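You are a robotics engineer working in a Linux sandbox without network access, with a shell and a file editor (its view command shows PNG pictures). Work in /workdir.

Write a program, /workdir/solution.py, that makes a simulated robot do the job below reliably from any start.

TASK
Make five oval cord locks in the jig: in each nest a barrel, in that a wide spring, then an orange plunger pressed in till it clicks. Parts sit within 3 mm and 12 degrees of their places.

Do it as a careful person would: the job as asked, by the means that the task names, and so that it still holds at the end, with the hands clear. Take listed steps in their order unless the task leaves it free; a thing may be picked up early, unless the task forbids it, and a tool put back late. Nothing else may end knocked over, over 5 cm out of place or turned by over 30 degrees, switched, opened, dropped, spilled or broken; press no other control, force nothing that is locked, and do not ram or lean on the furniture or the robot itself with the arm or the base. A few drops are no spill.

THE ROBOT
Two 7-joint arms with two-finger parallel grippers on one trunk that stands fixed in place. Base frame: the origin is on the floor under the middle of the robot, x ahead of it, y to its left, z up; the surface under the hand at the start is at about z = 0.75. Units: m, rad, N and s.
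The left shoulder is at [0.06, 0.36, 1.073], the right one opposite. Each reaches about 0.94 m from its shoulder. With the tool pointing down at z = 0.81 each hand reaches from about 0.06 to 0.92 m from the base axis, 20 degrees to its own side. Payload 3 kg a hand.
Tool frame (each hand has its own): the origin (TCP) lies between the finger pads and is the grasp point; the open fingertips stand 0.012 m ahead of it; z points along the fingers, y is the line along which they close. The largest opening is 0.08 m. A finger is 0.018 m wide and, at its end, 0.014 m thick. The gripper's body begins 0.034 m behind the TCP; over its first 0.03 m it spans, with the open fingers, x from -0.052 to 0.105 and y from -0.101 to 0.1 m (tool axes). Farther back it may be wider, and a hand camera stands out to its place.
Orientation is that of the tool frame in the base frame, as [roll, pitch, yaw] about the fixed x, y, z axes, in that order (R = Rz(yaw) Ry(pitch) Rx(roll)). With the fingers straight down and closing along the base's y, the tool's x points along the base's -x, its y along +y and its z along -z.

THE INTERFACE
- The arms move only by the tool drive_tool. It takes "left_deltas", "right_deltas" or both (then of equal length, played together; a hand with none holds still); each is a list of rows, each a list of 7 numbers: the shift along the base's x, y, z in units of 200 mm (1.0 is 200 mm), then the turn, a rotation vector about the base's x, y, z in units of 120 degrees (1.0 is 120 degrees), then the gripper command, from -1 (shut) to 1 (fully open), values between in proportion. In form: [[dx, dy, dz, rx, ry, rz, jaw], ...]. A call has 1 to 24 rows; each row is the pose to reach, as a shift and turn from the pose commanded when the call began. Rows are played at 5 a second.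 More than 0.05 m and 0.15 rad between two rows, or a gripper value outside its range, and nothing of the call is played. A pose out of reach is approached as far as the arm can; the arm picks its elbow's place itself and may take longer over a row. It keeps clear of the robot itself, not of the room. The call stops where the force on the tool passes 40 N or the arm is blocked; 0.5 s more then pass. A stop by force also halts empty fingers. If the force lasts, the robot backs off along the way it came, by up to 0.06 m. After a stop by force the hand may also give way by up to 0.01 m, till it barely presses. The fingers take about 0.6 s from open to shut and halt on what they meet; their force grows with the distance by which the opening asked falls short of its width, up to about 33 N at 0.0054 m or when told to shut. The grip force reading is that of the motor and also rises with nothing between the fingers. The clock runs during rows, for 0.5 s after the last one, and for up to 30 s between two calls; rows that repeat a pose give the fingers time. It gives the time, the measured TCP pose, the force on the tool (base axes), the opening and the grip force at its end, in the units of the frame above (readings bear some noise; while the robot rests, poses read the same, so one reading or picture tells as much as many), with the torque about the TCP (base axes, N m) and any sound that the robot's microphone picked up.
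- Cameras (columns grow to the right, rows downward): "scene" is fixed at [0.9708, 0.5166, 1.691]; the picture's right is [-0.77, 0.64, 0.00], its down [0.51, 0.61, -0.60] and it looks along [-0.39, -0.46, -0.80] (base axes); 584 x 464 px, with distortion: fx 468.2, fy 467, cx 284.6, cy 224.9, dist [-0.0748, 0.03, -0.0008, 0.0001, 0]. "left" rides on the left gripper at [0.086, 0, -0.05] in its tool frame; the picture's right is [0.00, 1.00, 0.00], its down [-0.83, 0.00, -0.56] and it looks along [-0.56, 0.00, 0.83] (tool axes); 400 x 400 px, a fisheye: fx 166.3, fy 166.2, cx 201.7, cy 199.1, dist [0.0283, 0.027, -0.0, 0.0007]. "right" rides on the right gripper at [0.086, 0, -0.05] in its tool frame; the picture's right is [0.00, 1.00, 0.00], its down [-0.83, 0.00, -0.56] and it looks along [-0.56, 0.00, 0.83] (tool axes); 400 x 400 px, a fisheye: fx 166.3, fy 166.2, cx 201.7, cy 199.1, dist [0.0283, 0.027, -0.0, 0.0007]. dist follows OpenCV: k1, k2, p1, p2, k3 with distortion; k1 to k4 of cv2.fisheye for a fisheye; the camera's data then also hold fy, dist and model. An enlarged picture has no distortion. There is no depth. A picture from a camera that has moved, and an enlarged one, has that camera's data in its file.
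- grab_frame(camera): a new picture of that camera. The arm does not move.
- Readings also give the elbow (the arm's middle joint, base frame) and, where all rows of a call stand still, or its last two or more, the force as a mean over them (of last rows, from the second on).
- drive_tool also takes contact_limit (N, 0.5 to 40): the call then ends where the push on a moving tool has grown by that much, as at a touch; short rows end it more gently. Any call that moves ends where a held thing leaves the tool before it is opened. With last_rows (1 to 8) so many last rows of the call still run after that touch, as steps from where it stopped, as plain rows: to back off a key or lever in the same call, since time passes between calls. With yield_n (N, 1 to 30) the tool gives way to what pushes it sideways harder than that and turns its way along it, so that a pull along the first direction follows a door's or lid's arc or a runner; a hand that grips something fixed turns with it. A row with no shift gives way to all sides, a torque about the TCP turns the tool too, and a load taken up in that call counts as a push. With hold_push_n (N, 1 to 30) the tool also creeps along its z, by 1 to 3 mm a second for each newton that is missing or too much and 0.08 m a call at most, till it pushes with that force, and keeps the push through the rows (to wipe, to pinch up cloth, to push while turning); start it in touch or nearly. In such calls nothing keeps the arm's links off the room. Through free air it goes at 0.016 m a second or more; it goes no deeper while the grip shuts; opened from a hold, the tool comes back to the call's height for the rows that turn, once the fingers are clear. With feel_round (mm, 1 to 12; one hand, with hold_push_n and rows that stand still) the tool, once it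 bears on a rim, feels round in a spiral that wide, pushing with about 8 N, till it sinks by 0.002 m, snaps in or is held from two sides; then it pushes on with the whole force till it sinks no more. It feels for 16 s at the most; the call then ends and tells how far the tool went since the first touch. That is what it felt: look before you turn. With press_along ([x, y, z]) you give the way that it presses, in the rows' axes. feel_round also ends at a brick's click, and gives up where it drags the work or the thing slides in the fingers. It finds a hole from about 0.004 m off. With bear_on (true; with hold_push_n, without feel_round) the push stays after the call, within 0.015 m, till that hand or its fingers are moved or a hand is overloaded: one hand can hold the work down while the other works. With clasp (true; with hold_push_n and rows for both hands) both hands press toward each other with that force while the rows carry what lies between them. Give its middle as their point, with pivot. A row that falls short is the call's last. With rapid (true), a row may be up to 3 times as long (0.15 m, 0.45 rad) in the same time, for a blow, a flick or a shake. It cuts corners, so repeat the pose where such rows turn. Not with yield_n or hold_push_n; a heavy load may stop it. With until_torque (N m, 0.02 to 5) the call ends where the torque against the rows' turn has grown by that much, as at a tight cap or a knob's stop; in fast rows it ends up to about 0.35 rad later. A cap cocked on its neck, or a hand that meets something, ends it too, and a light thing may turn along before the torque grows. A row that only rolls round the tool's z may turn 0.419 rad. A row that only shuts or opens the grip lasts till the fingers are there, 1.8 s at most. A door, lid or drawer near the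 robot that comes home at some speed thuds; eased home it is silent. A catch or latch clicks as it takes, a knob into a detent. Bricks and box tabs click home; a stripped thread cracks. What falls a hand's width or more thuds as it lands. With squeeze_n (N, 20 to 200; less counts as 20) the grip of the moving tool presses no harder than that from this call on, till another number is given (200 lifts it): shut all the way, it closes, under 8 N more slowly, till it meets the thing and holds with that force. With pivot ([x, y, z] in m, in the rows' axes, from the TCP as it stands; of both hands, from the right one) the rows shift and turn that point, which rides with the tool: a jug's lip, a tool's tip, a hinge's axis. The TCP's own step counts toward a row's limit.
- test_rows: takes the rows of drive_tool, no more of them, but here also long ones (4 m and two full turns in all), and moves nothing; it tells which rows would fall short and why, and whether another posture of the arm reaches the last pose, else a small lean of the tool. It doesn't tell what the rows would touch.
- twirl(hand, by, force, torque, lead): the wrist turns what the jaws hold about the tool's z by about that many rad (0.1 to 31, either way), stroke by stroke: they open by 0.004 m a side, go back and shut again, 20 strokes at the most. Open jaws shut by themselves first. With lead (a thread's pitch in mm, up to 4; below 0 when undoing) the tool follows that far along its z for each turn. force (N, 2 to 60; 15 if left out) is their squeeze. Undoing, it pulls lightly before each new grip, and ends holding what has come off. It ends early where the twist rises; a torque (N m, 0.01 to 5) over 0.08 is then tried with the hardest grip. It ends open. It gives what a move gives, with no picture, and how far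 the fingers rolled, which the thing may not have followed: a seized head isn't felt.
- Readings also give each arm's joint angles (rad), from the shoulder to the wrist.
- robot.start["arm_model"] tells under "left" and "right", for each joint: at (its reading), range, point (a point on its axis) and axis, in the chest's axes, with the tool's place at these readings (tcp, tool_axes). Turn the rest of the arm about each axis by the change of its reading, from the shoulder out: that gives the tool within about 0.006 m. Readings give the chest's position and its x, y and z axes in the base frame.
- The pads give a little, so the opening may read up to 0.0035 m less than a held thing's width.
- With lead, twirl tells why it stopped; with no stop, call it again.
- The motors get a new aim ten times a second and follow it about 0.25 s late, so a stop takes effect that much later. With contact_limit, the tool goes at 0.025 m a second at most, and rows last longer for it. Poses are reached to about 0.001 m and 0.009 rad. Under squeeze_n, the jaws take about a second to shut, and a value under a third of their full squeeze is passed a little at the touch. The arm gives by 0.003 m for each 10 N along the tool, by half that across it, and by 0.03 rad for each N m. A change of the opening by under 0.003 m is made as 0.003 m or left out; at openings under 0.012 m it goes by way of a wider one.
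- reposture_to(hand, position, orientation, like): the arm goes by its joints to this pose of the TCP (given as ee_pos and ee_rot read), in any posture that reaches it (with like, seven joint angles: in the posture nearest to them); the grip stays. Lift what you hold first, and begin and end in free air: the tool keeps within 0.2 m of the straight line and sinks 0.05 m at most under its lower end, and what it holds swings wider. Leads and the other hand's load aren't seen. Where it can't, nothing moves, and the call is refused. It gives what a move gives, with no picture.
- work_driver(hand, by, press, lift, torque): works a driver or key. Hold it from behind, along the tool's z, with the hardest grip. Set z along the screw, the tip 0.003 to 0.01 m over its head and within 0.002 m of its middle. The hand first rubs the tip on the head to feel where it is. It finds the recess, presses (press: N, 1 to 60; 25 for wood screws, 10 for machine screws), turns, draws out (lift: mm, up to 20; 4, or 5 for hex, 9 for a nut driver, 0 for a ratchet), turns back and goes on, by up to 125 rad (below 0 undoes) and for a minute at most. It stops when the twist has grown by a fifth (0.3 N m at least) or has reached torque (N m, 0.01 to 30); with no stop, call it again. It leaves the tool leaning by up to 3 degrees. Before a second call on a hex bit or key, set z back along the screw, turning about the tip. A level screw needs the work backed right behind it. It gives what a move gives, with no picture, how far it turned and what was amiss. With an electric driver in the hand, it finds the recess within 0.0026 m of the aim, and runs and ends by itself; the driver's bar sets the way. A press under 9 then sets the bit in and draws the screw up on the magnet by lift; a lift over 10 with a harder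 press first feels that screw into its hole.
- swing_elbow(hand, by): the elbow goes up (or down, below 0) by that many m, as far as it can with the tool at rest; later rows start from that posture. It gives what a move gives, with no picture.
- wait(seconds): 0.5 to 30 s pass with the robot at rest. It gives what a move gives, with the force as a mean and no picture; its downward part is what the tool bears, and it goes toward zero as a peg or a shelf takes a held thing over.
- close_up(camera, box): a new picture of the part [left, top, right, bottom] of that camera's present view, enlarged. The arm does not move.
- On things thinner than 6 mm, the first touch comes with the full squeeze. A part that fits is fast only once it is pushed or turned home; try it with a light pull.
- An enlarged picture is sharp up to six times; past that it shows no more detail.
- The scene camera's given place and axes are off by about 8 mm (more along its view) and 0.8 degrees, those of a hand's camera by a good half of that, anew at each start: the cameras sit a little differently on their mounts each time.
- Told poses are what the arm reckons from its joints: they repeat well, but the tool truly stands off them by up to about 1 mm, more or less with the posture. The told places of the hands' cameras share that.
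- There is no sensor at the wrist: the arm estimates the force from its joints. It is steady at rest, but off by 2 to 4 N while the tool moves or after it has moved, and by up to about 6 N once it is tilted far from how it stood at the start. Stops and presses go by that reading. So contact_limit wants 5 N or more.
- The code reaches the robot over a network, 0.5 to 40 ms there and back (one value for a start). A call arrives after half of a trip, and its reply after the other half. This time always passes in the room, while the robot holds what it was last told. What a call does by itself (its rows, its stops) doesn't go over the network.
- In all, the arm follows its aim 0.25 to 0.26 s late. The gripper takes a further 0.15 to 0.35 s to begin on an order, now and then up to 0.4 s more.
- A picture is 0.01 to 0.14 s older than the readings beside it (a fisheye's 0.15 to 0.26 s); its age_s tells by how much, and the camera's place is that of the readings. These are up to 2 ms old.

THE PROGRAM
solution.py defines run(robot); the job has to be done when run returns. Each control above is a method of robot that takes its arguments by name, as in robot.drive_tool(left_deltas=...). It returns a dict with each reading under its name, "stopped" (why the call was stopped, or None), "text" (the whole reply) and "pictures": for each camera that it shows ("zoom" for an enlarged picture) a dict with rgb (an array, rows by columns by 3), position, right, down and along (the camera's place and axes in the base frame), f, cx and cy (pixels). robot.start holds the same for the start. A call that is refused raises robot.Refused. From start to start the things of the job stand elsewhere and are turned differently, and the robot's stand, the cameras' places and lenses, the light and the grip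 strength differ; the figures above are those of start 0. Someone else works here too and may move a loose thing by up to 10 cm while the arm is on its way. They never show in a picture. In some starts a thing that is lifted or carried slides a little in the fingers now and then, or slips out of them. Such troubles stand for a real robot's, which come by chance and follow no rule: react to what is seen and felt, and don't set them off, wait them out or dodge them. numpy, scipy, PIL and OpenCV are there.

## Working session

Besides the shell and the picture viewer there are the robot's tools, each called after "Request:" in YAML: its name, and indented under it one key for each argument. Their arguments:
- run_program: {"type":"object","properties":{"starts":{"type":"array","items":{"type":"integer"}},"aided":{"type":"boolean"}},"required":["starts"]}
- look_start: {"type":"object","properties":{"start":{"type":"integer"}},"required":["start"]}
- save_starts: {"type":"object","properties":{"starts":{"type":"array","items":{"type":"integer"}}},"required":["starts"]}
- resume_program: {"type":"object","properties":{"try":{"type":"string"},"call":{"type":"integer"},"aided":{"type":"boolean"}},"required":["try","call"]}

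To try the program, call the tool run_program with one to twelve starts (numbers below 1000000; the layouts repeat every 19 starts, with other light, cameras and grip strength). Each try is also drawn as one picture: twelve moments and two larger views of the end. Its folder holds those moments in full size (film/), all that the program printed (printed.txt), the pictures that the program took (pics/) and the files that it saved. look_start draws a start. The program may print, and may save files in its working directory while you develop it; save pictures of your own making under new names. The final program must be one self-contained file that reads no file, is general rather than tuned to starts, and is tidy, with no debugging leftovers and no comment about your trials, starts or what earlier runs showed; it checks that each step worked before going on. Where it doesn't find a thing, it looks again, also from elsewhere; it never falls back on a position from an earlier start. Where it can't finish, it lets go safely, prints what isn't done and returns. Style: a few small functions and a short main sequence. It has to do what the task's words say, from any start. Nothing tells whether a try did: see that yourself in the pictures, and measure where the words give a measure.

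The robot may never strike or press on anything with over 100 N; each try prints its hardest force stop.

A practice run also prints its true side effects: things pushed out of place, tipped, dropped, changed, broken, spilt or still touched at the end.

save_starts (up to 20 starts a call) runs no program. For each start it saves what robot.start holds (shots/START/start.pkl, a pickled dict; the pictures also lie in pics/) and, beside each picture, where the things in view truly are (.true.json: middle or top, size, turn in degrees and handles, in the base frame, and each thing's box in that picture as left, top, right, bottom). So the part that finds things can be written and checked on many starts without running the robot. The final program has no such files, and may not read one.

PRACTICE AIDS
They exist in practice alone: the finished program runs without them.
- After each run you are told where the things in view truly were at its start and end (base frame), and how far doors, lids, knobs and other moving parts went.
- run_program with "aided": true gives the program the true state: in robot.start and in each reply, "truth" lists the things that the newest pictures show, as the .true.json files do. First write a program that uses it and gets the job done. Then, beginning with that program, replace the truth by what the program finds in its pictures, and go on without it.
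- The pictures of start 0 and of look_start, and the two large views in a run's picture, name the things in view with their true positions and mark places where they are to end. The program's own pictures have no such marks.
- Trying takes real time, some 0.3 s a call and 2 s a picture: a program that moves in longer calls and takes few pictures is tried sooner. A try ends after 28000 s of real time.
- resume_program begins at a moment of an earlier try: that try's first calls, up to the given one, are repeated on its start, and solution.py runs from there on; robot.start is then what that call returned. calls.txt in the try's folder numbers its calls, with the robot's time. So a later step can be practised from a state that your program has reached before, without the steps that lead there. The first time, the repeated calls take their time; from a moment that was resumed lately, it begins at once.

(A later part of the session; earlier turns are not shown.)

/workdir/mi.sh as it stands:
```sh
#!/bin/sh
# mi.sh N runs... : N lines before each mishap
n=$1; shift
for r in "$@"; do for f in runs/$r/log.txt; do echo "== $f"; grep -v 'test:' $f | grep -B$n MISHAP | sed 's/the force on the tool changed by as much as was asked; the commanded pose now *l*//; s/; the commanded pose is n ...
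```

```bash
cd /workdir && cat src/f_plan.py src/g_main.py
```

```text
# ---------------------------------------------------------------- choosing a grip

PAD_OFFSETS = np.array(list(product(range(-10, 11), [0], np.arange(22, -1, -1.0))))


def waists(part):
    """Lines of points for the pads to cover: how deep a point counts, the least total, and a cost."""
    shape, tilt = part.shape, tilt_of(part.at)
    low, high, good = {BARREL: (-6, 15, 40), SPRING: (-7, 8, 14),
                       PLUNGER: (-12, -3, 24) if tilt > 160 else (6, 13, 19.5)}[shape]
    firm, whole = (apply(part.at, np.outer(np.arange(*ends), UP)) for ends in ((low, high), shape.z[[0, -1]]))
    return [(firm, 3, good, 0), (firm, 3, 0.65 * good, 1), (whole, 8, 30, 4.5), (whole, 8, 6, 8)]


def grips(part):
    """For each direction of the hand, a cost and the tool poses whose pads hold the part, best first."""
    yaws, points = bearing(part.at[:3, 2 if part.lying else 0]) + np.arange(0, 360, 15), part.points
    for (waist, depth, least, cost), yaw, lean in product(waists(part), yaws, range(-60, 61, 5)):
        tool = tool_pose(waist.mean(0), yaw, lean)
        across = apply(inv(tool), points)[:, 1]
        tool[:3, 3] += tool[:3, 1] * (across.min() + across.max()) / 2
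        x, _, z = (apply(inv(tool), waist) + PAD_OFFSETS[:, None] - 3 * UP).T
        hold = (9 - np.maximum(abs(x), abs(z))).clip(0, depth).sum(0) - 0.1 * abs(PAD_OFFSETS[:, 0])
        order = np.argsort(-hold.round(3), kind="stable")
        tools = np.repeat(tool[None], (hold >= least).sum(), 0)
        tools[:, :3, 3] -= PAD_OFFSETS[order[:len(tools)]] @ tool[:3, :3].T
        _, widthwise, endwise = abs(tool[:3, 1] @ part.at[:3, :3])
        askew = np.sqrt(1.001 - widthwise ** 2) if part.shape is not SPRING else endwise
        yield cost + 4 * askew + 6 * endwise * np.sqrt(1.001 - endwise ** 2), tools


@dataclass
class Move:
    arm: Arm
    tool: np.ndarray
    opening: float
    goal: np.ndarray


def likeness(these, those):
    """For each pair of poses, 1 if they are turned alike, falling to 0 at about 30 degrees."""
    return (np.einsum("aij,bij->ab", these[:, :3, :3], those[:, :3, :3]) / 0.3 - 9).clip(0)


def move_costs(arm, part, tools, goals):
    """How awkward it is for an arm to bring the part to each goal with each of the tool poses."""
    end_on = (unit(tools[:, :3] @ arm.mount[:, 3] - part.place) @ part.at[:3, 2]) ** 8
    unsure = np.where(abs(tools[:, :3, 1] @ part.at[:3, 2]) > 0.2, np.inf, 4 * end_on)
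    taking = arm.strain(tools) + 0.2 * arm.parked + 2 * likeness(arm.bench.setbacks_at(part), tools).sum(0)
    return [taking + arm.strain(goal @ inv(part.at) @ tools) + cost + (unsure if abs(goal[2, 2]) > 0.9 else 0)
            for goal, cost in goals]


def plan(arms, part, goals, limit=np.inf):
    """The easiest way to bring a part to one of the (pose, cost) goals, or None."""
    bench, (grip_costs, groups) = arms[0].bench, zip(*grips(part))
    near, far = bench.heights(2, part), bench.heights(6, part)
    firsts = np.array([tools[0] for tools in groups])
    openings = np.ptp(part.points @ firsts[:, :3, 1].T, axis=0) + PLAY
    carries = np.array([goal @ inv(part.at) for goal, _ in goals])
    costs = np.array([move_costs(arm, part, firsts, goals) for arm in arms]) + grip_costs

    def clear(tools, carry, group):
        tips = fingers(openings[group])
        for heights, points, least in ((near, tips[::13], 1.3), (far, HAND[::29], 4),  # a quick sift first
                                       (near, tips, 1.3), (far, HAND, 4)):
            if len(tools):
                tools = tools[bench.gaps(heights, carry @ tools, points) > least]
        return tools

    at_part = cache(lambda group: clear(groups[group], np.eye(4), group))
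    at_both = cache(lambda carry, group: clear(at_part(group), carries[carry], group)[:1].copy())
    for _ in range(60):
        order = zip(*np.unravel_index(np.argsort(costs, axis=None)[:(costs < limit).sum()], costs.shape))
        choice = next((c for c in order if len(at_part(c[2])) and len(at_both(*c[1:]))), None)
        if choice is None:
            break
        arm, carry, group = choice
        tool, costs[choice] = at_both(carry, group)[0], np.inf
        if not arms[arm].can_visit([tool]):
            costs[arm] += likeness(tool[None], firsts)
        elif not arms[arm].can_visit([tool, carries[carry] @ tool]):
            costs[arm] += 0.6 * likeness(inv(carries) @ carries[carry] @ tool, firsts)
        else:
            return Move(arms[arm], tool, openings[group], goals[carry][0])
    return None


def set_down_goals(bench, part):
    """Poses on free spots of the board from which a part is easy to take, with their costs."""
    shape, heights, spots = part.shape, bench.heights(6, part), bench.spots(SET_DOWN_AREA, 20)
    bare = np.uint8(heights < spots[:, 2].min() + 1)
    room = bench.under(cv2.distanceTransform(bare, cv2.DIST_L2, 3), spots)
    spots = spots[room > 16]
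    costs = (25 / room[room > 16]) ** 2 + (spots[:, 1] / 150) ** 2
    goals = []
    for yaw in range(90, 271, 30):
        next_grips = np.array([tool_pose(spot + 24 * UP, yaw, -52) for spot in spots])
        lying = costs + 4.5 + abs(yaw - 180) / 30 + 3 * (bench.gaps(heights, next_grips, HAND) < 6)
        ways = [(90, part.spin), (90, part.spin / 3)] if part.lying else [(110, 0), (110, 180)]
        goals += [(k, (tilt, yaw, spin), lying[k] + 3 * np.sin(np.radians(spin)) ** 2)
                  for k in np.argsort(lying)[:12:2] for tilt, spin in ways]
    for tilt, yaw in product({BARREL: [0, 8], SPRING: [0, 10, 170], PLUNGER: []}[shape], range(0, 360, 30)):
        standing = costs + abs(np.sin(np.radians(yaw))) + 4 * np.sin(np.radians(tilt))
        goals += [(k, (tilt, yaw), standing[k]) for k in np.argsort(standing)[:18:3]]
    return [(shifted(resting(shape, *way), spots[k] + 0.5 * UP), cost) for k, way, cost in goals]



# ---------------------------------------------------------------- the steps of the job

BARREL_SEAT = 4.8  # a seated barrel's middle above the jig's top
SEAT = {BARREL: 0, SPRING: -4.5, PLUNGER: 18}  # a fitted part's middle above the barrel's
RELEASE = {BARREL: 0.3, SPRING: 16, PLUNGER: 20}  # the same, where the fingers let go
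DEPTH = {BARREL: 9.5, SPRING: 6, PLUNGER: 8.5}  # how deep the part is in its hole by then
SUNK = {BARREL: Sunk(BARREL, -BARREL_SEAT), PLUNGER: Sunk(PLUNGER, -3)}


def measure_jig(arm, jig, height):
    """The jig's pose from two pictures that are taken over a guess, or None."""
    views = [arm.watch(jig[:3, 3], 133, (-height / 4.4, y, height)) for y in (-65, 65)]
    guesses = slide(JIG, views[0], [jig], 20, 1, 1)
    jig, score = best_fit(JIG, views, guesses, (90, 90, 9, 0.01, 0.01, 90), reach=6)
    return jig if score > SEEN else None


def find_jig(arms):
    for arm, (x, y) in product(arms, [(600, 0), (660, 150), (520, 200)]):
        arm.travel(tool_pose((x, y * np.sign(arm.shoulder[1]), TABLE + 300)))
        wide = arm.look(arm.tool[:3, 3] + [50, 0, -270], 330).from_above(200, 640)
        middle = wide.eye * [1, 1, 0] + [150, 0, TABLE + JIG_HEIGHT]
        guesses = slide(JIG, wide, [pose(middle, yaw) for yaw in range(-88, 90, 4)], 250, 3, 4)
        guess, score = best_fit(JIG, [wide], guesses, (90, 90, 0.1, 0.01, 0.01, 90), reach=8)
        if score > 0.2 and (jig := measure_jig(arm, guess, 270)) is not None:
            return jig
    raise Mishap("the jig was not found")


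def set_up(arms, bench):
    """Find the jig, calibrate each camera beside it, and measure it again with them."""
    bench.lay_out(find_jig(arms))
    seen = []
    for arm in arms:
        arm.calibrate()
        if (jig := measure_jig(arm, bench.jig, 170)) is not None:
            seen.append(difference(jig, bench.jig))
    if not seen:
        raise Mishap("the jig was lost from sight")
    shift, turn = np.mean(seen, 0)
    bench.lay_out(turned(shifted(bench.jig, shift), turn))


def survey(arms, bench, count):
    """Look over the whole workplace for loose parts afresh, for each count from another side."""
    offset = (-20 * (count % 3), (0, 25, 0, -25)[count % 4], 170 if count else 190)
    bench.loose = [part for part in bench.loose if bench.nest_at(part.place) is not None]
    for y, x in product(np.linspace(330, -290, 5), (-145, 25, 150) if count > 1 else (-145, 25)):
        point = apply(bench.jig, (x, y, -20))
        if bench.under(bench.floor, point) < bench.jig[2, 3] + 1:
            bench.note(nearest_arm(arms, point).watch(point, 110, offset))


def inspect(arms, part):
    """Look at a remembered part and its neighbours again; give it as it rests now, or None."""
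    arm = nearest_arm(arms, part.place)
    bench, side = arm.bench, np.sign(arm.shoulder[1])
    wide = arm.watch(part.place, 75, (30, -40 * side, 150))
    bench.loose = [p for p in bench.loose if not bench.in_sight(wide, p, 25)]
    bench.note(wide)
    near = [p for p in bench.loose if p.shape is part.shape and norm(p.place - part.place) < 45]
    if not near:
        return None
    part = min(near, key=lambda p: norm(p.place - part.place))
    bench.loose.remove(part)
    part = measure(part, [wide, arm.watch(part.place, 26, (10, 30 * side, 65))])
    if part.score < SEEN:
        return None
    bench.loose.append(part)
    return part


def measure(part, views):
    """The exact pose, from two views, of a part that is roughly known from the first."""
    shape, (first, second) = part.shape, views
    other = rough_fit(shape, second, part.place * [1, 1, 0] + UP * part.points[:, 2].min(), 10)
    rays = np.transpose([part.place - first.eye, second.eye - other.place])
    crossing = first.eye + rays[:, 0] * np.linalg.lstsq(rays, second.eye - first.eye, rcond=None)[0][0]
    guesses = [other.at] + [shifted(p.at, crossing - p.place) for p in (other, part)]
    guesses = [refine(shape, views, at, LOOSE) for at in guesses]
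    part = Part(shape, *close_fit(shape, views, guesses + [at @ pose(tilt=180) for at in guesses], LOOSE))
    if shape is SPRING and tilt_of(part.at) > 90:  # of the poses that look alike, take the plainest
        part.at = part.at @ pose(tilt=180)
    if shape is SPRING or part.lying:
        part.at = pose(part.place, bearing(part.at[:3, 2]), tilt_of(part.at), part.spin)
    return part


def seat_of(bench, nest):
    """The pose of the barrel in a nest, as last seen or as it is to be."""
    return bench.nests[nest][0].at if bench.nests[nest] else bench.jig @ pose((0, nest, BARREL_SEAT))


def rim_of(bench, nest):
    """The middle of the opening that takes a nest's next part."""
    return apply(seat_of(bench, nest), UP * (BARREL.z[-1] if bench.nests[nest] else -BARREL_SEAT))


def nest_goals(bench, shape):
    """The poses in which a part may be let go in a waiting nest, with their costs."""
    ways = product(range(0, 360, 30), (0, 180)) if shape is SPRING else [(0, 0), (180, 0)]
    return [(seat_of(bench, nest) @ pose(RELEASE[shape] * UP, *way), 0.15 * rank)
            for way in ways for rank, nest in enumerate(bench.waiting_for(shape))]


def pick(move, part):
    """Take a part up; give its pose in the tool's frame."""
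    arm = move.arm
    arm.opening = move.opening
    arm.travel(shifted(move.tool, 32 * UP))
    at, score = close_fit(part.shape, [arm.look(part.place, 22)], [part.at], (9, 9, 0.2, 1, 1, 9), spin=20)
    if score < SEEN or norm(at[:3, 3] - part.place) > 3:
        raise Mishap(f"the {part.shape.name} has moved")
    if arm.lower(shifted(move.tool, at[:3, 3] - part.place), 3) > 1.5:
        raise Mishap(f"the fingers met something beside the {part.shape.name}")
    arm.grip(0)
    if not arm.holding or arm.width > move.opening - 3:
        raise Mishap(f"the fingers missed the {part.shape.name}")
    arm.bench.loose.remove(part)
    held = inv(arm.tool) @ at
    held[1, 3] = 0
    arm.lift(30)
    return held


def see_held(arm, shape, held):
    """Measure how a part sits in the fingers now."""
    if not arm.holding:
        raise Mishap(f"the {shape.name} slipped out of the fingers")
    tool = arm.tool
    at = tool @ held
    view = arm.look(at[:3, 3], 24)
    shape, depths, slack = (HELD_SPRING, [0], (9, 9, 0.1, 9, 9, 20)) if shape is SPRING else (shape, (0, -4, 4), LOOSE)
    guesses = [turned(shifted(at, depth * view.camera[:3, 2]), turn * tool[:3, 1])
               for depth, turn in product(depths, (0, -10, 10))]
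    at, score = close_fit(shape, [view], guesses, slack, 7, 20, view.camera)
    return inv(tool) @ at if score > SEEN else held


def fit_seat(bench, nest, view):
    """Measure the empty nest, or the barrel in it."""
    shape, turn = (SUNK[BARREL], 0.3) if bench.nests[nest] else (NEST, 0.01)
    guesses = slide(shape, view, [seat_of(bench, nest)], 3.5, 1, 0.4, view.camera[:3, 2])
    at, score = best_fit(shape, [view], guesses, (0.2, 0.2, 0.2, 0.01, 0.01, turn))
    if score < SEEN:
        raise Mishap("the nest does not look as it should")
    return at


def insert(move, shape, held, nest):
    """Line the held part up over its nest and lower it in, feeling round if it meets the rim."""
    arm, bench = move.arm, move.arm.bench
    arm.travel(shifted(move.goal @ inv(held), (DEPTH[shape] + 25) * UP))
    seat = fit_seat(bench, nest, arm.look(apply(bench.jig, (0, nest, 0 if shape is BARREL else 13)), 24))
    goal = seat @ inv(seat_of(bench, nest)) @ move.goal
    held = see_held(arm, shape, held)
    for x, y in [(0, 0), (1, 0), (-1, 0), (0, 1), (0, -1), (2, 0), (-2, 0)]:
        above = shifted(goal, (x, y, DEPTH[shape] + 3.5))
        arm.follow(straight(arm.tool, above @ inv(held), 8))
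        held = see_held(arm, shape, held)
        arm.follow(straight(arm.tool, above @ inv(held), 5))
        if arm.lower(shifted(goal, (x, y, 0)) @ inv(held), 1) < DEPTH[shape] - 3.5:
            return
    raise Mishap(f"the {shape.name} does not go in")


def set_down(move, shape, held):
    arm = move.arm
    arm.travel(shifted(move.goal @ inv(held), 15 * UP))
    if abs(move.goal[2, 2]) > 0.9:
        held = see_held(arm, shape, held)
    arm.lower(move.goal @ inv(held), 1.5)


def put_back(move):
    """Bring down what the hand still holds: where it was taken, or as near there as the arm gets."""
    arm = move.arm
    if arm.holding:
        arm.play(arm.route(arm.tool, shifted(move.tool, 15 * UP)))
        arm.lower(shifted(arm.tool, (move.tool[2, 3] - arm.tool[2, 3]) * UP), 1.5)


def let_go(arm):
    if arm.opening == 0:
        arm.grip(max(arm.width + PLAY - 1, 14))
    arm.lift(30)


def see_fitted(arm, shape, nest):
    """The part as it sits in or on a nest, or None."""
    bench, seat = arm.bench, seat_of(arm.bench, nest)
    at, rim = shifted(seat, SEAT[shape] * UP), rim_of(bench, nest)
    if shape is SPRING:
        view = arm.watch(rim, 15, (0, 0, 170))
        mouth = apply(fit_seat(bench, nest, view), ring(6.7, 8.2, 13.5 * UP)[:, :3])
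        part = Part(shape, *close_fit(shape, [view.through(mouth)], [at], (1, 1, 0.2, 1, 1, 20), 1.5))
        if part.score > 0.25:
            return Part(shape, at)
    views = [arm.watch(rim + 9 * UP, 24, (-35, y, 55)) for y in (-25, 25)]
    if shape is not SPRING:
        part = Part(shape, *close_fit(SUNK[shape], views, [shifted(at, z * UP) for z in (0, 4, 8)], LOOSE))
    if part.score < SEEN:
        part = measure(rough_fit(shape, views[0], rim, 12), views)
    return part if part.score > SEEN else None


def press(arms, nest):
    """Press the plunger in a nest down with the shut fingers till it clicks."""
    bench = arms[0].bench
    head = apply(bench.nests[nest][-1].at, PLUNGER.z[-1] * UP)
    tools = np.array([tool_pose(head, yaw, lean) @ pose((-9 if lean else 0, 0, -12))
                      for yaw, lean in product((0, -20, 20), range(0, 41, 5))])
    tools = tools[bench.gaps(bench.heights(7), tools, HAND) > 8]
    arm, tool = min(product(arms, tools), key=lambda way: way[0].strain(way[1]) + 0.3 * way[0].parked)
    arm.opening = 0
    arm.travel(shifted(tool, 10 * UP))
    for force in (20, 30, 38):
        if nest not in bench.clicked:
            arm.follow(straight(arm.tool, shifted(tool, 3 * UP), 5))
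            arm.lower(shifted(tool, -20 * UP), 1, force)
    arm.lift(30)
    if nest not in bench.clicked:
        raise Mishap("a plunger did not click")


def carry(move, part, nest):
    """Take a part up and put it into a nest or on the board; if that fails, put it back."""
    try:
        held = pick(move, part)
        if nest is None:
            set_down(move, part.shape, held)
        else:
            insert(move, part.shape, held, nest)
    except Exception:
        move.arm.bench.setbacks.append(move.tool)
        put_back(move)
        raise
    finally:
        let_go(move.arm)


def fit(arms, part):
    """Bring a part into a nest, if need be by way of a place where it is easier to take."""
    bench, shape = arms[0].bench, part.shape
    for limit in (5.5, 7, np.inf):
        move = (plan(arms, part, nest_goals(bench, shape), limit)
                or plan(arms, part, set_down_goals(bench, part)))
        if move is None:
            break
        nest = bench.nest_at(move.goal[:3, 3])
        carry(move, part, nest)
        if nest is None:
            part = inspect(arms, Part(shape, move.goal))
        elif confirm(move.arm, shape, nest):
            return
        if part is None or nest is not None:
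            raise Mishap(f"the {shape.name} does not sit where it was put")
    bench.setbacks.append(part.at)
    raise Mishap(f"no grip on the {shape.name} is free")


def choose(arms, bench, shape):
    """The next loose part of a shape, measured: first any on the jig, last those that gave trouble."""
    for _ in range(6):
        parts = sorted((p for p in bench.loose if p.shape is shape),
                       key=lambda p: 0.05 * len(bench.setbacks_at(p)) - p.score)
        if not parts:
            break
        part = min(parts[:len(bench.waiting_for(shape))],
                   key=lambda p: (len(bench.setbacks_at(p)), p.place[2] < bench.jig[2, 3], p.place[1]))
        if measured := inspect(arms, part):
            return measured
        if part.score > SURE:
            bench.setbacks.append(part.at)
            raise Mishap(f"the {shape.name} is not where it was seen")
    raise Mishap(f"no {shape.name} is in sight")


def confirm(arm, shape, nest):
    """Count a part as fitted if it is seen in its place, and as loose if it sits askew."""
    bench, part = arm.bench, see_fitted(arm, shape, nest)
    bench.loose = [p for p in bench.loose if bench.nest_at(p.place) != nest]
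    if part is None:
        return False
    shift, turn = difference(part.at, bench.jig @ pose((0, nest, BARREL_SEAT + SEAT[shape])))
    fitted = norm(shift[:2]) < 4 and abs(shift[2]) < 3 and norm(turn) < (6 if shape is BARREL else 10)
    (bench.nests[nest] if fitted else bench.loose).append(part)
    return fitted


def search(arms, bench, count):
    """Look for loose parts afresh, and into the nests that wait for a part."""
    survey(arms, bench, count)
    for shape in LAYERS:
        for nest in bench.waiting_for(shape):
            confirm(nearest_arm(arms, seat_of(bench, nest)[:3, 3]), shape, nest)
        if bench.waiting_for(shape):
            return


def next_step(arms, bench):
    """Press a plunger that waits for it, or else fit a part of the lowest layer that lacks one."""
    for nest, parts in bench.nests.items():
        if len(parts) == len(LAYERS) and nest not in bench.clicked:
            return press(arms, nest)
    return fit(arms, choose(arms, bench, next(filter(bench.waiting_for, LAYERS))))


def undone(bench):
    stages = [shape.name for shape in LAYERS] + ["click"]
    return [f"nest {number} lacks its {stages[len(parts)]}"
            for number, (nest, parts) in enumerate(bench.nests.items(), 1)
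            if len(parts) < len(LAYERS) or nest not in bench.clicked]


def assemble(arms, bench):
    """Work step by step; after a mishap, take stock again and go on."""
    failures = 0
    survey(arms, bench, 0)
    while undone(bench) and failures < 10:
        try:
            if failures:
                search(arms, bench, failures)
            next_step(arms, bench)
            failures = 0
        except Mishap as mishap:
            print(f"Looking again: {mishap}.")
            failures += 1


def run(robot):
    bench = Bench()
    arms = right, left = Arm(robot, "right", bench), Arm(robot, "left", bench)
    right.other, left.other = left, right
    try:
        set_up(arms, bench)
        assemble(arms, bench)
        for arm in arms:
            arm.park()
    except (Mishap, robot.Refused) as mishap:
        print(f"Stopped: {mishap}.")
    print("Not done: " + ", ".join(undone(bench)) if undone(bench) else "All five cord locks are made.")
```

```bash
cd /workdir && cat src/b_vision.py src/c_find.py; cat devtail.py; cat build.sh
```

```text
# ---------------------------------------------------------------- fitting shapes to pictures


class View:
    """A pinhole picture; the camera pose's axes are right, down and along."""

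    def __init__(self, rgb, camera, f, centre):
        self.rgb, self.camera, self.f, self.centre = rgb, camera, f, np.array(centre, float)
        self.eye = camera[:3, 3]
        smooth = cv2.GaussianBlur(rgb.astype(np.float32), (0, 0), 0.9)
        self.gx, self.gy = (cv2.Sobel(smooth, -1, *d) / 8 for d in ((1, 0), (0, 1)))
        self.grain = 1.2 + 2.5 * np.sqrt(np.percentile((self.gx ** 2 + self.gy ** 2).sum(2), 25))
        red, green, self.blue = cv2.split(smooth)
        reddish, yellowish = (red - green) / (red + 20), (green - self.blue) / (red + 20)
        self.colours = {"orange": (reddish > 0.32) & (yellowish > 0.09),
                        "grey": (reddish < 0.32) & (yellowish < 0.09) & (green < 170)}

    def project(self, points):
        seen = (points - self.eye) @ self.camera[:3, :3]
        return seen[..., :2] / seen[..., 2:].clip(1) * self.f + self.centre

    def hit(self, pixel, point, normal=UP):
        """Where a pixel's ray meets the plane through a point."""
        ray = self.camera[:3, :3] @ np.r_[(pixel - self.centre) / self.f, 1]
        return self.eye + ray * ((point - self.eye) @ normal) / (ray @ normal)

    def scale(self, point):
        """Pixels per mm at a point."""
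        return self.f / ((point - self.eye) @ self.camera[:3, 2]).clip(1)

    def shows(self, pixels, margin=2):
        return ((pixels > margin) & (pixels < np.array(self.rgb.shape[1::-1]) - margin)).all(-1)

    def sample(self, picture, points):
        u, v = np.rint(self.project(points)).astype(int).T
        return picture[v.clip(0, len(picture) - 1), u.clip(0, picture.shape[1] - 1)]

    def from_above(self, f, size):
        """The picture as it would be with the camera turned to look straight down."""
        level = View(self.rgb, pose(self.eye, 90, 180), f, (size / 2, size / 2))
        corners = self.eye + self.camera[:3, 2] * 500 + JIG_CORNERS
        warp = cv2.getPerspectiveTransform(*(np.float32(v.project(corners)) for v in (self, level)))
        return View(cv2.warpPerspective(self.rgb, warp, (size, size)), level.camera, f, level.centre)

    def through(self, rim):
        """The picture with all but what lies within a rim blanked out."""
        mask = cv2.fillConvexPoly(np.zeros(self.blue.shape), np.int32(self.project(rim) + 0.5), 1) > 0
        rgb = np.where(mask[..., None], self.rgb, np.median(self.rgb[mask], 0))
        return View(rgb, self.camera, self.f, self.centre)

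    def outline(self, shape, at):
        """The shape's visible edge points, their pixels, edge normals and lengths in mm."""
        rows = shape.edges((self.eye - at[:3, 3]) @ at[:3, :3])
        points = apply(at, rows[:, :3])
        pixels = self.project(points)
        step = (self.project(apply(at, rows[:, :3] + rows[:, 3:] / 100)) - pixels) * 100
        lengths = norm(step, axis=1) / self.scale(points)
        cell = np.unique(pixels // (2 * self.scale(at[:3, 3])) @ [1, 1e4], return_inverse=True)[1]
        crowding = (np.bincount(cell, lengths)[cell] / 2.4).clip(1)  # edges that coincide count once
        return points, pixels, unit(step[:, ::-1] * [-1, 1]), lengths / crowding

    @cached_property
    def directions(self):
        """Edge directions as vectors at twice the angle: length 1 on any clear edge, else 0."""
        xx, yy, xy = (cv2.GaussianBlur(p.sum(2), (0, 0), 0.8)
                      for p in (self.gx ** 2, self.gy ** 2, self.gx * self.gy))
        return np.float32(np.dstack([xx - yy, 2 * xy]) / (xx + yy + self.grain ** 2)[..., None])

    def nearest_edges(self, shape, pixels, normals, reach):
        """How far along each normal the best edge lies, and how clear it is (0 to 1)."""
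        offsets = np.arange(-np.ceil(reach) - 1, np.ceil(reach) + 2)
        where = (pixels[:, None] + offsets[:, None] * normals[:, None]).astype(np.float32)
        gx, gy = (cv2.remap(g, where, None, cv2.INTER_LINEAR) for g in (self.gx, self.gy))
        nx, ny = normals.T[..., None, None]
        across, along = ((g ** 2).sum(2) for g in (gx * nx + gy * ny, gx * ny - gy * nx))
        clear = ((across - 4 * along) / (across + along + self.grain ** 2)).clip(0)[:, 1:-1]
        a, b, c = (np.sqrt(across[:, k:k + len(offsets) - 2]) for k in range(3))
        clear *= (b >= a) & (b > c)
        if shape is SPRING:  # steel is brighter in blue than what lies behind it
            clear *= (gx * nx + gy * ny)[:, 1:-1, 2] < 0
        offsets = offsets[1:-1] + ((c - a) / (2 * (2 * b - a - c).clip(1e-6))).clip(-0.5, 0.5)
        best = np.arange(len(pixels)), (clear * b ** 0.25 * np.exp(-(offsets / reach) ** 2)).argmax(1)
        return offsets[best], clear[best]

    def edge_votes(self, shape, guesses, span, stride):
        """For each guess, how well its edges match at every stride of a shift by up to span pixels."""
        field = np.pad(cv2.GaussianBlur(self.directions, (0, 0), stride), [(span,), (span,), (0,)])
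        windows = sliding_window_view(field, (2 * span + 1,) * 2, (0, 1))[..., ::stride, ::stride]
        for at in guesses:
            _, pixels, normals, lengths = self.outline(shape, at)
            inside = self.shows(pixels)
            (u, v), (nx, ny) = np.rint(pixels[inside]).astype(int).T, normals[inside].T
            weights = np.float32(np.c_[nx * nx - ny * ny, 2 * nx * ny] * lengths[inside, None])
            yield np.tensordot(weights, windows[v, u], 2) / np.sqrt(lengths.sum())

    def wire_votes(self, shape, at, span):
        """How well a drawing of the wire's glints matches at every shift by up to span pixels."""
        centre, scale = self.project(at[:3, 3]), self.scale(at[:3, 3])
        rows = shape.glints(apply(inv(at), self.eye), at[2, :3])
        wire = self.project(apply(at, rows[:, None, :3] + rows[:, None, 3:] * [[-0.5], [0.5]])) - centre
        size = np.int32(2 * abs(wire).max((0, 1), initial=0) + 4 * scale).clip(8, 400)
        drawing = np.zeros(3 * size[::-1], np.float32)
        cv2.polylines(drawing, np.int32(3 * (wire + size / 2)), False, 1, max(1, round(2 * scale)))
        drawing = cv2.GaussianBlur(cv2.resize(drawing, size, interpolation=cv2.INTER_AREA), (0, 0), 0.9)
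        patch = cv2.getRectSubPix(self.blue, size + 2 * span, centre)
        patch, drawing = (p - 0.9 * cv2.blur(p, (int(3 * scale) | 1,) * 2) for p in (patch, drawing))
        patch[::2] += 8  # stripes keep a plain surface from correlating
        return cv2.matchTemplate(patch, drawing, cv2.TM_CCOEFF_NORMED)


def slide(shape, view, guesses, reach, keep, step=0.5, normal=UP):
    """Shift each guess within a plane to where it matches the picture; give the best few."""
    scale = view.scale(guesses[0][:3, 3])
    span, stride = int(reach * scale) + 1, 1 if shape is SPRING else max(1, round(step * scale))
    tables = ((view.wire_votes(shape, at, span) for at in guesses) if shape is SPRING
              else view.edge_votes(shape, guesses, span, stride))
    found = []
    for at, votes in zip(guesses, tables):
        place, shift = at[:3, 3], np.array(cv2.minMaxLoc(votes)[3]) * stride - span
        found.append((votes.max(), shifted(at, view.hit(view.project(place) + shift, place, normal) - place)))
    return [at for _, at in sorted(found, key=lambda f: -f[0])[:keep]]


def refine(shape, views, at, slack, reach=1.5, axes=np.eye(4)):
    """Pull a guess onto the edges; slack tells how freely it may move along and about the axes."""
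    prior, hold = at, np.kron(np.eye(2), axes[:3, :3].T) / np.c_[list(slack)]
    for span in np.geomspace(0.7 if shape is SPRING else reach, 0.15, 7):
        rows, wanted = [hold], [hold @ np.concatenate(difference(prior, at))]
        for view in views:
            points, pixels, normals, lengths = view.outline(shape, at)
            limit = max(span * view.scale(at[:3, 3]), 1.5)
            offsets, clear = view.nearest_edges(shape, pixels, normals, limit)
            depth = -(normals * (pixels - view.centre)).sum(1) / view.f
            pull = np.c_[normals, depth] @ view.camera[:3, :3].T * view.scale(points)[:, None]
            weight = np.sqrt(clear * lengths / (1 + (2.5 * offsets / limit) ** 2)) / limit
            rows.append(np.c_[pull, np.radians(np.cross(points - at[:3, 3], pull))] * weight[:, None])
            wanted.append(offsets * weight)
        step = np.linalg.lstsq(np.vstack(rows), np.concatenate(wanted), rcond=None)[0]
        at = turned(shifted(at, step[:3]), step[3:])
    return at


def agreement(shape, view, at):
    """How well a picture confirms the shape at this pose, from 0 to 1."""
    if shape is SPRING:
        return view.wire_votes(shape, at, 1).max()
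    _, pixels, normals, lengths = view.outline(shape, at)
    limit = max(0.25 * view.scale(at[:3, 3]), 1.0)
    offsets, clear = view.nearest_edges(shape, pixels, normals, limit * 1.5)
    confirmed = np.minimum(2 * clear, 1) * np.exp(-0.5 * (offsets / limit) ** 2)
    return confirmed @ lengths / (lengths[view.shows(pixels)].sum() + 10)


def best_fit(shape, views, guesses, slack, **options):
    """The best of the refined guesses, with its agreement."""
    poses = [refine(shape, views, at, slack, **options) for at in guesses]
    scores = [np.mean([agreement(shape, view, at) for view in views]) for at in poses]
    return poses[np.argmax(scores)], max(scores)

# ---------------------------------------------------------------- finding parts

LOOSE = (20, 20, 9, 9, 9, 20)  # slack of a fit that the pictures alone decide
SEEN, SURE = 0.4, 0.5  # the agreement from which a sighting may be real, and from which it is


@dataclass(eq=False)
class Part:
    shape: object
    at: np.ndarray
    score: float = 1.0

    @property
    def place(self):
        return self.at[:3, 3]

    @property
    def lying(self):
        return 20 < tilt_of(self.at) < 160

    @property
    def spin(self):
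        """How far a lying part is rolled off its broad side."""
        return (90 - bearing(self.at[2, :3])) % 180 - 90 if self.lying and self.shape is not SPRING else 0

    @property
    def points(self):
        return apply(self.at, np.vstack([ring(r * self.shape.flat, r, (0, 0, z), 16)[:, :3]
                                         for z, r in zip(self.shape.z, self.shape.r)]))


@cache
def resting(shape, tilt, yaw, spin=0):
    """The pose of a part that stands (tilt 0 or 180) or lies (90) on the origin."""
    at = pose((0, 0, 0), yaw, 85 if shape is PLUNGER and tilt == 90 else tilt, spin)
    return shifted(at, -UP * Part(shape, at).points[:, 2].min())


def colour_share(shape, view, points):
    return 1.0 if shape is SPRING else view.sample(view.colours[shape.colour], points).mean()


def rough_fit(shape, view, spot, reach):
    """The best of all the ways in which the shape may rest near a spot."""
    ways = [*product([90], range(0, 360, 15), (0, 130, 230)), *product((0, 180), range(0, 180, 30))]
    guesses = slide(shape, view, [shifted(resting(shape, *way), spot) for way in ways], reach, 6, 1.0)
    at, score = best_fit(shape, [view], slide(shape, view, guesses, 2, 3), LOOSE, reach=2)
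    core = (Part(shape, at).points + at[:3, 3]) / 2
    return Part(shape, at, score * min(1, 0.3 + colour_share(shape, view, core)))


def close_fit(shape, views, guesses, slack, reach=4, spin=90, axes=np.eye(4)):
    """The exact pose within a reach and a spin of one of the guesses, and its agreement."""
    coil = isinstance(shape, Coil)
    spins, step = (range(0, 360, 30), 0.15) if coil else (range(-spin, spin + 1, 10), 0.4)
    spun = [at @ pose(spin=by) for at in guesses for by in spins]
    spun = slide(shape, views[-1], spun, reach, 8, step, axes[:3, 2])
    at, score = best_fit(shape, views, spun, slack, reach=3.7 * step, axes=axes)
    if coil:
        at = at @ pose(spin=bearing(guesses[0][:3, 0] @ at[:3, :3]))
    return at, score


def busy_spots(view, spots):
    """The spots round which the picture has edges in several directions."""
    scale = view.scale(view.hit(np.array(view.blue.shape) / 2, spots[0]))
    field = np.dstack([view.directions, norm(view.directions, axis=2)])
    field = cv2.GaussianBlur(field * (field[..., 2:] > 0.5), (0, 0), 5 * scale)
    busy = cv2.dilate(field[..., 2] - norm(field[..., :2], axis=2), np.ones((int(24 * scale),) * 2))
    return spots[view.shows(view.project(spots)) & (view.sample(busy, spots + 8 * UP) > 0.06)]


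def distinct(parts):
    """Of sightings that overlap, keep the best."""
    kept = []
    for part in sorted(parts, key=lambda p: -p.score):
        if all(norm((part.place - p.place)[:2]) > 0.8 * (part.shape.r.max() + p.shape.r.max()) for p in kept):
            kept.append(part)
    return kept

# ======== dev hooks
import pickle as _pk, time as _tm, traceback as _tb
np.set_printoptions(precision=1, suppress=True, linewidth=200)
_LOG=[]; _S=dict(truth=[],t=0,mis=0); _F=open('log.txt','w')
_N={'barrel':'oval barrel','spring':'wide spring','plunger':'oval plunger'}
def _p(*a): print('%6.1f'%_S['t'],*a,file=_F,flush=True)
def _name(sh):
    for n in ('BARREL','SPRING','HELD_SPRING','PLUNGER','JIG','FINGERS','NEST'):
        if globals().get(n) is sh: return n
    return 'SUNK[%s]'%_name(sh.shape)
def _d(at): return '%s yaw %.0f tilt %.0f'%(at[:3,3],bearing(at[:3,1]),tilt_of(at))
def _err(sh,at):
    n=_N.get(getattr(getattr(sh,'shape',sh),'name',None)); T=[t for t in _S['truth'] if t['name']==n]
    if not T: return ''
    t=min(T,key=lambda t:norm(np.array(t['centre'])*1e3-at[:3,3]))
    return 'err %s yaw %.0f tilt %.0f'%(at[:3,3]-np.array(t['centre'])*1e3,0 if 'spring' in n else (bearing(at[:3,1])-t['yaw']+90)%180-90,tilt_of(at)-t['tilt'])
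class _Robot:
    def __init__(s,r): s._r=r
    def __getattr__(s,k):
        a=getattr(s._r,k)
        if k in('start','Refused'): return a
        def f(**kw):
            o=a(**kw); _S['t']=o.get('time_s',_S['t']); _S['truth']=o.get('truth') or _S['truth']
            if _S["t"]>2400: raise _Abort()
            if k=='reposture_to': _p('   REPOSTURE')
            if k=='test_rows':
                if 'every row' not in o['text']: _p('   test:',o['text'].replace('\n',' ')[:150])
            elif o.get('stopped'): _p('   STOP',o['stopped'][:110],[o[h+'_contact_force'] for h in('left','right') if h+'_deltas' in kw])
            for l in o['text'].split('\n'):
                if 'heard' in l or k!='test_rows' and 'out of reach' in l: _p('   ',l[:170])
            return o
        return f
def _wrap(owner,name,post=None,pre=None):
    g=globals()
    if owner is None and name not in g: return
    old=g[name] if owner is None else getattr(owner,name)
    def new(*a,**k):
        if pre: pre(*a,**k)
        t=_tm.process_time(); r=old(*a,**k); _S['dt']=_tm.process_time()-t
        if post: post(r,*a,**k)
        return r
    if owner is None: g[name]=new
    else: setattr(owner,name,new)
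def _look(v,arm,*a):
    import sys
    v.idx=len(_LOG); _LOG.append(dict(jpg=cv2.imencode('.png',v.rgb)[1],camera=v.camera,f=v.f,centre=v.centre,tool=arm.tool,side=arm.side,truth=_S['truth'],tag=sys._getframe(2).f_code.co_name+'/'+sys._getframe(3).f_code.co_name,fits=[],t=_S['t'],point=a[0]))
_wrap(Arm,'look',_look)
_wrap(View,'through',lambda r,v,*a:setattr(r,'idx',v.idx))
def _bf(r,sh,views,g,*a,**k):
    import sys
    if sys._getframe(2).f_code.co_name=='rough_fit': return
    for v in views:
        if hasattr(v,'idx'): _LOG[v.idx]['fits'].append((_name(sh),r[0],r[1]))
    i=getattr(views[-1],'idx',-1)
    _p('  fit #%d'%i,_LOG[i]['tag'].replace('/new','').replace('watch/',''),_name(sh),'%.2f'%r[1],_d(r[0]),_err(sh,r[0]))
_wrap(None,'best_fit',_bf)
def _note(r,b,v): _LOG[v.idx]['fits']+=[(_name(p.shape),p.at,p.score) for p in b.loose]
_wrap(Bench,'note',_note)
_wrap(None,'survey',lambda r,a,b,*x:_p('SURVEY cpu %.0f'%_S['dt'],' '.join('%s%.2f(%.0f,%.0f)'%(p.shape.name[0],p.score,*p.place[:2]) for p in sorted(b.loose,key=lambda p:p.shape.name))))
def _tl(t): return 'yaw %.0f lean %.0f'%((bearing(t[:3,1])+90)%360-180,np.degrees(np.arcsin(-t[2,0])))
def _plan(m,arms,part,goals,*a):
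    _p('PLAN',part.shape.name,'(%.0f,%.0f) tilt %.0f'%(*part.place[:2],tilt_of(part.at)),'cpu %.1f'%_S['dt'],m and '%s %s -> %s %s held %s'%(m.arm.side,_tl(m.tool),_d(m.goal),_tl(m.goal@inv(part.at)@m.tool),(inv(m.tool)@part.at)[:3,3]))
_wrap(None,'plan',_plan)
_wrap(Arm,'lower',lambda r,arm,*a,**k:_p('  lower left %.1f'%r))
_wrap(Arm,'grip',lambda r,arm,o:_p('  grip %.1f -> %.1f'%(o,arm.width),np.array(arm.reading[arm.side+'_joint angles'])))
class _Abort(BaseException): pass
def _mi(s,*a):
    Exception.__init__(s,*a); _p('MISHAP',*a); _S['mis']+=1
    if _S['mis']>MAXMIS: raise _Abort()
Mishap.__init__=_mi
MAXMIS=6
_run=run
def run(robot):
    try: _run(_Robot(robot))
    except _Abort: print('aborted')
    except Exception: print(_tb.format_exc()[-900:]); _p(_tb.format_exc())
    _pk.dump(_LOG,open('log.pkl','wb')); print('time %.0f pics %d cpu %.0f'%(_S['t'],len(_LOG),_tm.process_time()))
#!/bin/sh
cd /workdir; python - "$@" <<'PY'
import glob,sys
s='\n\n\n'.join(open(f).read().strip('\n') for f in sorted(glob.glob('src/*.py')))+'\n'
for extra in sys.argv[1:]: s+=open(extra).read()
compile(s,'solution.py','exec');open('solution.py','w').write(s);print(s.count('\n'),'lines')
PY
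```

```bash
cd /workdir && ./mi.sh 14 016_start0; ls runs/016_start0; cat p11.py
```

```text
== runs/016_start0/log.txt
 235.6   grip 30.8 -> 30.6 [ 1.1  1.1 -0.7  1.4  0.7  0.8  0.3]
 243.1   fit #36 see_fitted SUNK[BARREL] 0.74 [686.1  30.1 785.1] yaw 89 tilt 0 err [1.1 0.1 0.1] yaw -1 tilt 0
 263.5   fit #38 inspect BARREL 0.74 [655.8 217.7 776. ] yaw -155 tilt 0 err [-0.2 -0.3  1. ] yaw 0 tilt 0
 263.5 PLAN barrel (656,218) tilt 0 cpu 1.5 left yaw 115 lean 5 -> [684.6 121.5 786.4] yaw 90 tilt 0 yaw -0 lean 5 held [2.4 0.  9. ]
 272.6   fit #39 pick/carry BARREL 0.78 [655.9 217.8 775.8] yaw -155 tilt 0 err [-0.1 -0.2  0.8] yaw -0 tilt 0
 275.6   lower left 0.1
 277.5   grip 0.0 -> 24.8 [ 0.8  0.8 -0.6  1.9  0.5  0.7  1.9]
 285.7   fit #40 insert/carry NEST 0.71 [684.6 121.5 786.2] yaw 90 tilt 0 
 285.7   fit #41 see_held/insert BARREL 0.77 [683.8 121.7 821.3] yaw 91 tilt 1 err [-1.2 -0.3  0.3] yaw 1 tilt 1
 287.9   fit #42 see_held/insert BARREL 0.72 [684.8 122.2 799.6] yaw 89 tilt 0 err [-0.2  0.2  0.6] yaw -0 tilt -1
 293.3   lower left -0.5
 295.2   grip 30.8 -> 30.6 [ 0.6  0.7 -0.2  1.8  0.2  0.5  0.3]
 302.6   fit #44 see_fitted SUNK[BARREL] 0.76 [685.4 121.  785.7] yaw 90 tilt 0 err [-0.6  0.   0.7] yaw -1 tilt 0
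 312.9   fit #46 inspect BARREL 0.27 [567.8 218.4 771.7] yaw -158 tilt 88 err [-31.2 -63.6  -3.3] yaw -69 tilt 88
 312.9 MISHAP the barrel is not where it was seen
--
 554.3   lower left -0.3
 556.0   grip 0.0 -> 10.8 [ 2.9 -1.5 -1.8  1.6 -1.6  1.4 -0.3]
 562.6   fit #80 insert/carry SUNK[BARREL] 0.76 [685.2 -61.6 785.5] yaw 90 tilt 0 err [ 0.2 -0.6  0.5] yaw -0 tilt 0
 562.6   fit #81 see_held/insert HELD_SPRING 0.60 [684.7 -60.6 832.9] yaw 150 tilt 1 err [ 0.7  0.4 -0.1] yaw 0 tilt 1
 564.9   fit #82 see_held/insert HELD_SPRING 0.62 [685.3 -61.7 811.3] yaw 146 tilt 0 err [ 0.3 -0.7  0.3] yaw 0 tilt -1
 569.5   lower left -0.5
 571.4   grip 16.8 -> 16.9 [ 2.7 -1.4 -1.8  1.5 -1.4  1.3  1.1]
 578.3    STOP stopped in row 9 (right hand): the arm was blocked (forearm on something outside); the commanded pose is now t [[-1.1, 5.1, -1.8]]
 579.2    STOP stopped in row 2 (right hand): the arm was blocked (forearm on something outside); the commanded pose is now t [[-0.5, -0.2, -1.7]]
 580.0    REPOSTURE
 580.0    STOP stopped (right hand): the arm was blocked []
 583.0   fit #83 see_fitted SUNK[BARREL] 0.66 [685.  -61.9 785.4] yaw 90 tilt 0 err [ 0.  -0.9  0.4] yaw -0 tilt 0
 583.0   fit #83 see_fitted SPRING 0.44 [685.2 -61.7 781. ] yaw 30 tilt 0 err [ 0.2 -0.7 -0. ] yaw 0 tilt 0
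 586.1    STOP stopped in row 8 (right hand): the arm was blocked (forearm on something outside); the commanded pose is now t [[0.0, -1.6, -1.1]]
 586.1 MISHAP the right hand did not arrive (stopped in row 8 (right hand): the arm was blocked (forearm on something outside))
 588.4    STOP stopped in row 5 (right hand): the arm was blocked [[-0.2, -0.9, -1.7]]
 588.4 MISHAP the right hand did not arrive (stopped in row 5 (right hand): the arm was blocked)
 590.8    STOP stopped in row 5 (right hand): the arm was blocked [[-0.1, 0.1, -2.1]]
 590.8 MISHAP the right hand did not arrive (stopped in row 5 (right hand): the arm was blocked)
 683.7    STOP stopped in row 13 (right hand): the arm was blocked [[0.3, 0.9, -0.7]]
 683.7 MISHAP the right hand did not arrive (stopped in row 13 (right hand): the arm was blocked)
calls.txt
film
film.png
log.pkl
log.txt
pics
printed.txt
solution.py
from sv import *
import re
S=pickle.load(open('shots/0/start.pkl','rb'))
def fk(side,q):
    m=S['arm_model'][side];T=np.eye(4)
    for a,p,ax,x in zip(m['at'],m['point'],m['axis'],q):
        R=np.eye(4);R[:3,:3]=Rotation.from_rotvec(unit(np.array(ax))*(x-a)).as_matrix();p=np.array(p)*1e3;R[:3,3]=p-R[:3,:3]@p;T=T@R
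    t=np.eye(4);t[:3,:3]=np.array(m['tool_axes']).T;t[:3,3]=np.array(m['tcp'])*1e3
    return shifted(T@t,-np.array(m['point'][0])*1e3)
def bend(tool):
    along=tool[:3,2];flange=tool[:3,3]-207*along;out=unit(flange*[1,1,0])
    lean=np.arctan2(along@out,-along[2])
    x,z=flange@out-88*np.cos(lean),flange[2]-88*np.sin(lean);d=np.hypot(x,z)
    fore=np.arctan2(x,-z)-np.arccos(np.clip((d*d+393**2-327**2)/(2*d*393),-1,1))-.21
    return np.degrees(fore-lean),np.degrees(lean),np.degrees(np.arcsin(along@np.cross(UP,out))),flange@out
R=[]
for f in glob.glob('runs/01[02]*/log.txt'):
    for l in open(f):
        if ' grip ' in l and '[' in l:
            q=np.array(l.split('[')[1].strip(']\n').split(),float);b=bend(fk('right',q))
            R.append((*b,np.degrees(q[5]),np.degrees(q[4]),np.degrees(q[2])))
R.append((*bend(fk('right',[1.162,0.951,-0.764,2.115,-0.005,-0.574,0.756])),-33,0,-44))
R=np.array(sorted(R));print(R[:28].round(0))
```

```bash
cd /workdir && grep -v 'test:' runs/016_start0/log.txt | awk '$1>440 && $1<760' | cut -c1-200 | grep -v ' fit #'; cat runs/016_start0/printed.txt; ls runs/016_start0/film; grep -n '57[0-9]\.\|58[0-9]\.' runs/016_start0/calls.txt | head -20 | cut -c1-200
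```

```text
 446.8 PLAN barrel (677,222) tilt 0 cpu 1.7 left yaw 27 lean 5 -> [684.4 -16.5 786.4] yaw 90 tilt 0 yaw -15 lean 5 held [-5.7 -0.  10. ]
 455.7   lower left -0.5
 457.4   grip 0.0 -> 24.1 [ 0.6  0.7 -0.3  1.9  0.3  0.5  0.5]
 473.4   lower left -0.4
 475.1   grip 30.1 -> 29.9 [ 0.7  0.9 -0.1  1.5  0.1  0.7  0.2]
 493.1 PLAN barrel (599,282) tilt 0 cpu 1.5 left yaw -29 lean 10 -> [684.5  75.5 786.4] yaw 90 tilt 0 yaw -30 lean 10 held [1.7 0.  9.9]
 502.1   lower left -0.8
 503.8   grip 0.0 -> 23.8 [ 0.2  0.5 -0.   2.3  0.4  0.2 -0.7]
 519.7   lower left -0.2
 521.6   grip 29.8 -> 29.5 [ 0.5  0.8 -0.1  1.8  0.2  0.4 -0.2]
 545.3 PLAN spring (576,60) tilt 1 cpu 1.3 right yaw 92 lean 0 -> [685.1 -61.5 801.5] yaw 90 tilt 0 yaw -0 lean 1 held [-0.  0. 13.]
 554.3   lower left -0.3
 556.0   grip 0.0 -> 10.8 [ 2.9 -1.5 -1.8  1.6 -1.6  1.4 -0.3]
 569.5   lower left -0.5
 571.4   grip 16.8 -> 16.9 [ 2.7 -1.4 -1.8  1.5 -1.4  1.3  1.1]
 578.3    STOP stopped in row 9 (right hand): the arm was blocked (forearm on something outside); the commanded pose is now t [[-1.1, 5.1, -1.8]]
 579.2    STOP stopped in row 2 (right hand): the arm was blocked (forearm on something outside); the commanded pose is now t [[-0.5, -0.2, -1.7]]
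 580.0    REPOSTURE
 580.0    STOP stopped (right hand): the arm was blocked; the commanded pose is now the measured one []
 586.1    STOP stopped in row 8 (right hand): the arm was blocked (forearm on something outside); the commanded pose is now t [[0.0, -1.6, -1.1]]
 586.1 MISHAP the right hand did not arrive (stopped in row 8 (right hand): the arm was blocked (forearm on something outside); the commanded pose is now the measured one)
 588.4    STOP stopped in row 5 (right hand): the arm was blocked; the commanded pose is now the measured one [[-0.2, -0.9, -1.7]]
 588.4 MISHAP the right hand did not arrive (stopped in row 5 (right hand): the arm was blocked; the commanded pose is now the measured one)
 590.8    STOP stopped in row 5 (right hand): the arm was blocked; the commanded pose is now the measured one [[-0.1, 0.1, -2.1]]
 590.8 MISHAP the right hand did not arrive (stopped in row 5 (right hand): the arm was blocked; the commanded pose is now the measured one)
 683.7    STOP stopped in row 13 (right hand): the arm was blocked; the commanded pose is now the measured one [[0.3, 0.9, -0.7]]
 683.7 MISHAP the right hand did not arrive (stopped in row 13 (right hand): the arm was blocked; the commanded pose is now the measured one)
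Looking again: the barrel is not where it was seen.
Looking again: the right hand did not arrive (stopped in row 8 (right hand): the arm was blocked (forearm on something outside); the commanded pose is now the measured one).
Looking again: the right hand did not arrive (stopped in row 5 (right hand): the arm was blocked; the commanded pose is now the measured one).
Looking again: the right hand did not arrive (stopped in row 5 (right hand): the arm was blocked; the commanded pose is now the measured one).
Looking again: the right hand did not arrive (stopped in row 13 (right hand): the arm was blocked; the commanded pose is now the measured one).
All five cord locks are made.
time 1592 pics 199 cpu 419
00_0s.png
01_44s.png
02_110s.png
03_171s.png
04_240s.png
05_344s.png
06_556s.png
07_785s.png
08_1027s.png
09_1206s.png
10_1412s.png
11_1592s.png
225:225 571.4 s drive_tool
226:226 572.9 s drive_tool
227:227 575.7 s drive_tool
228:228 578.3 s drive_tool
229:229 579.2 s drive_tool
230:230 580.0 s reposture_to
231:231 583.0 s drive_tool
232:232 583.0 s close_up
233:233 586.1 s drive_tool
234:234 588.4 s drive_tool
638:638 1573.8 s drive_tool
639:639 1579.1 s drive_tool
640:640 1580.0 s drive_tool
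641:641 1581.7 s drive_tool
642:642 1585.7 s drive_tool
643:643 1587.2 s drive_tool
```

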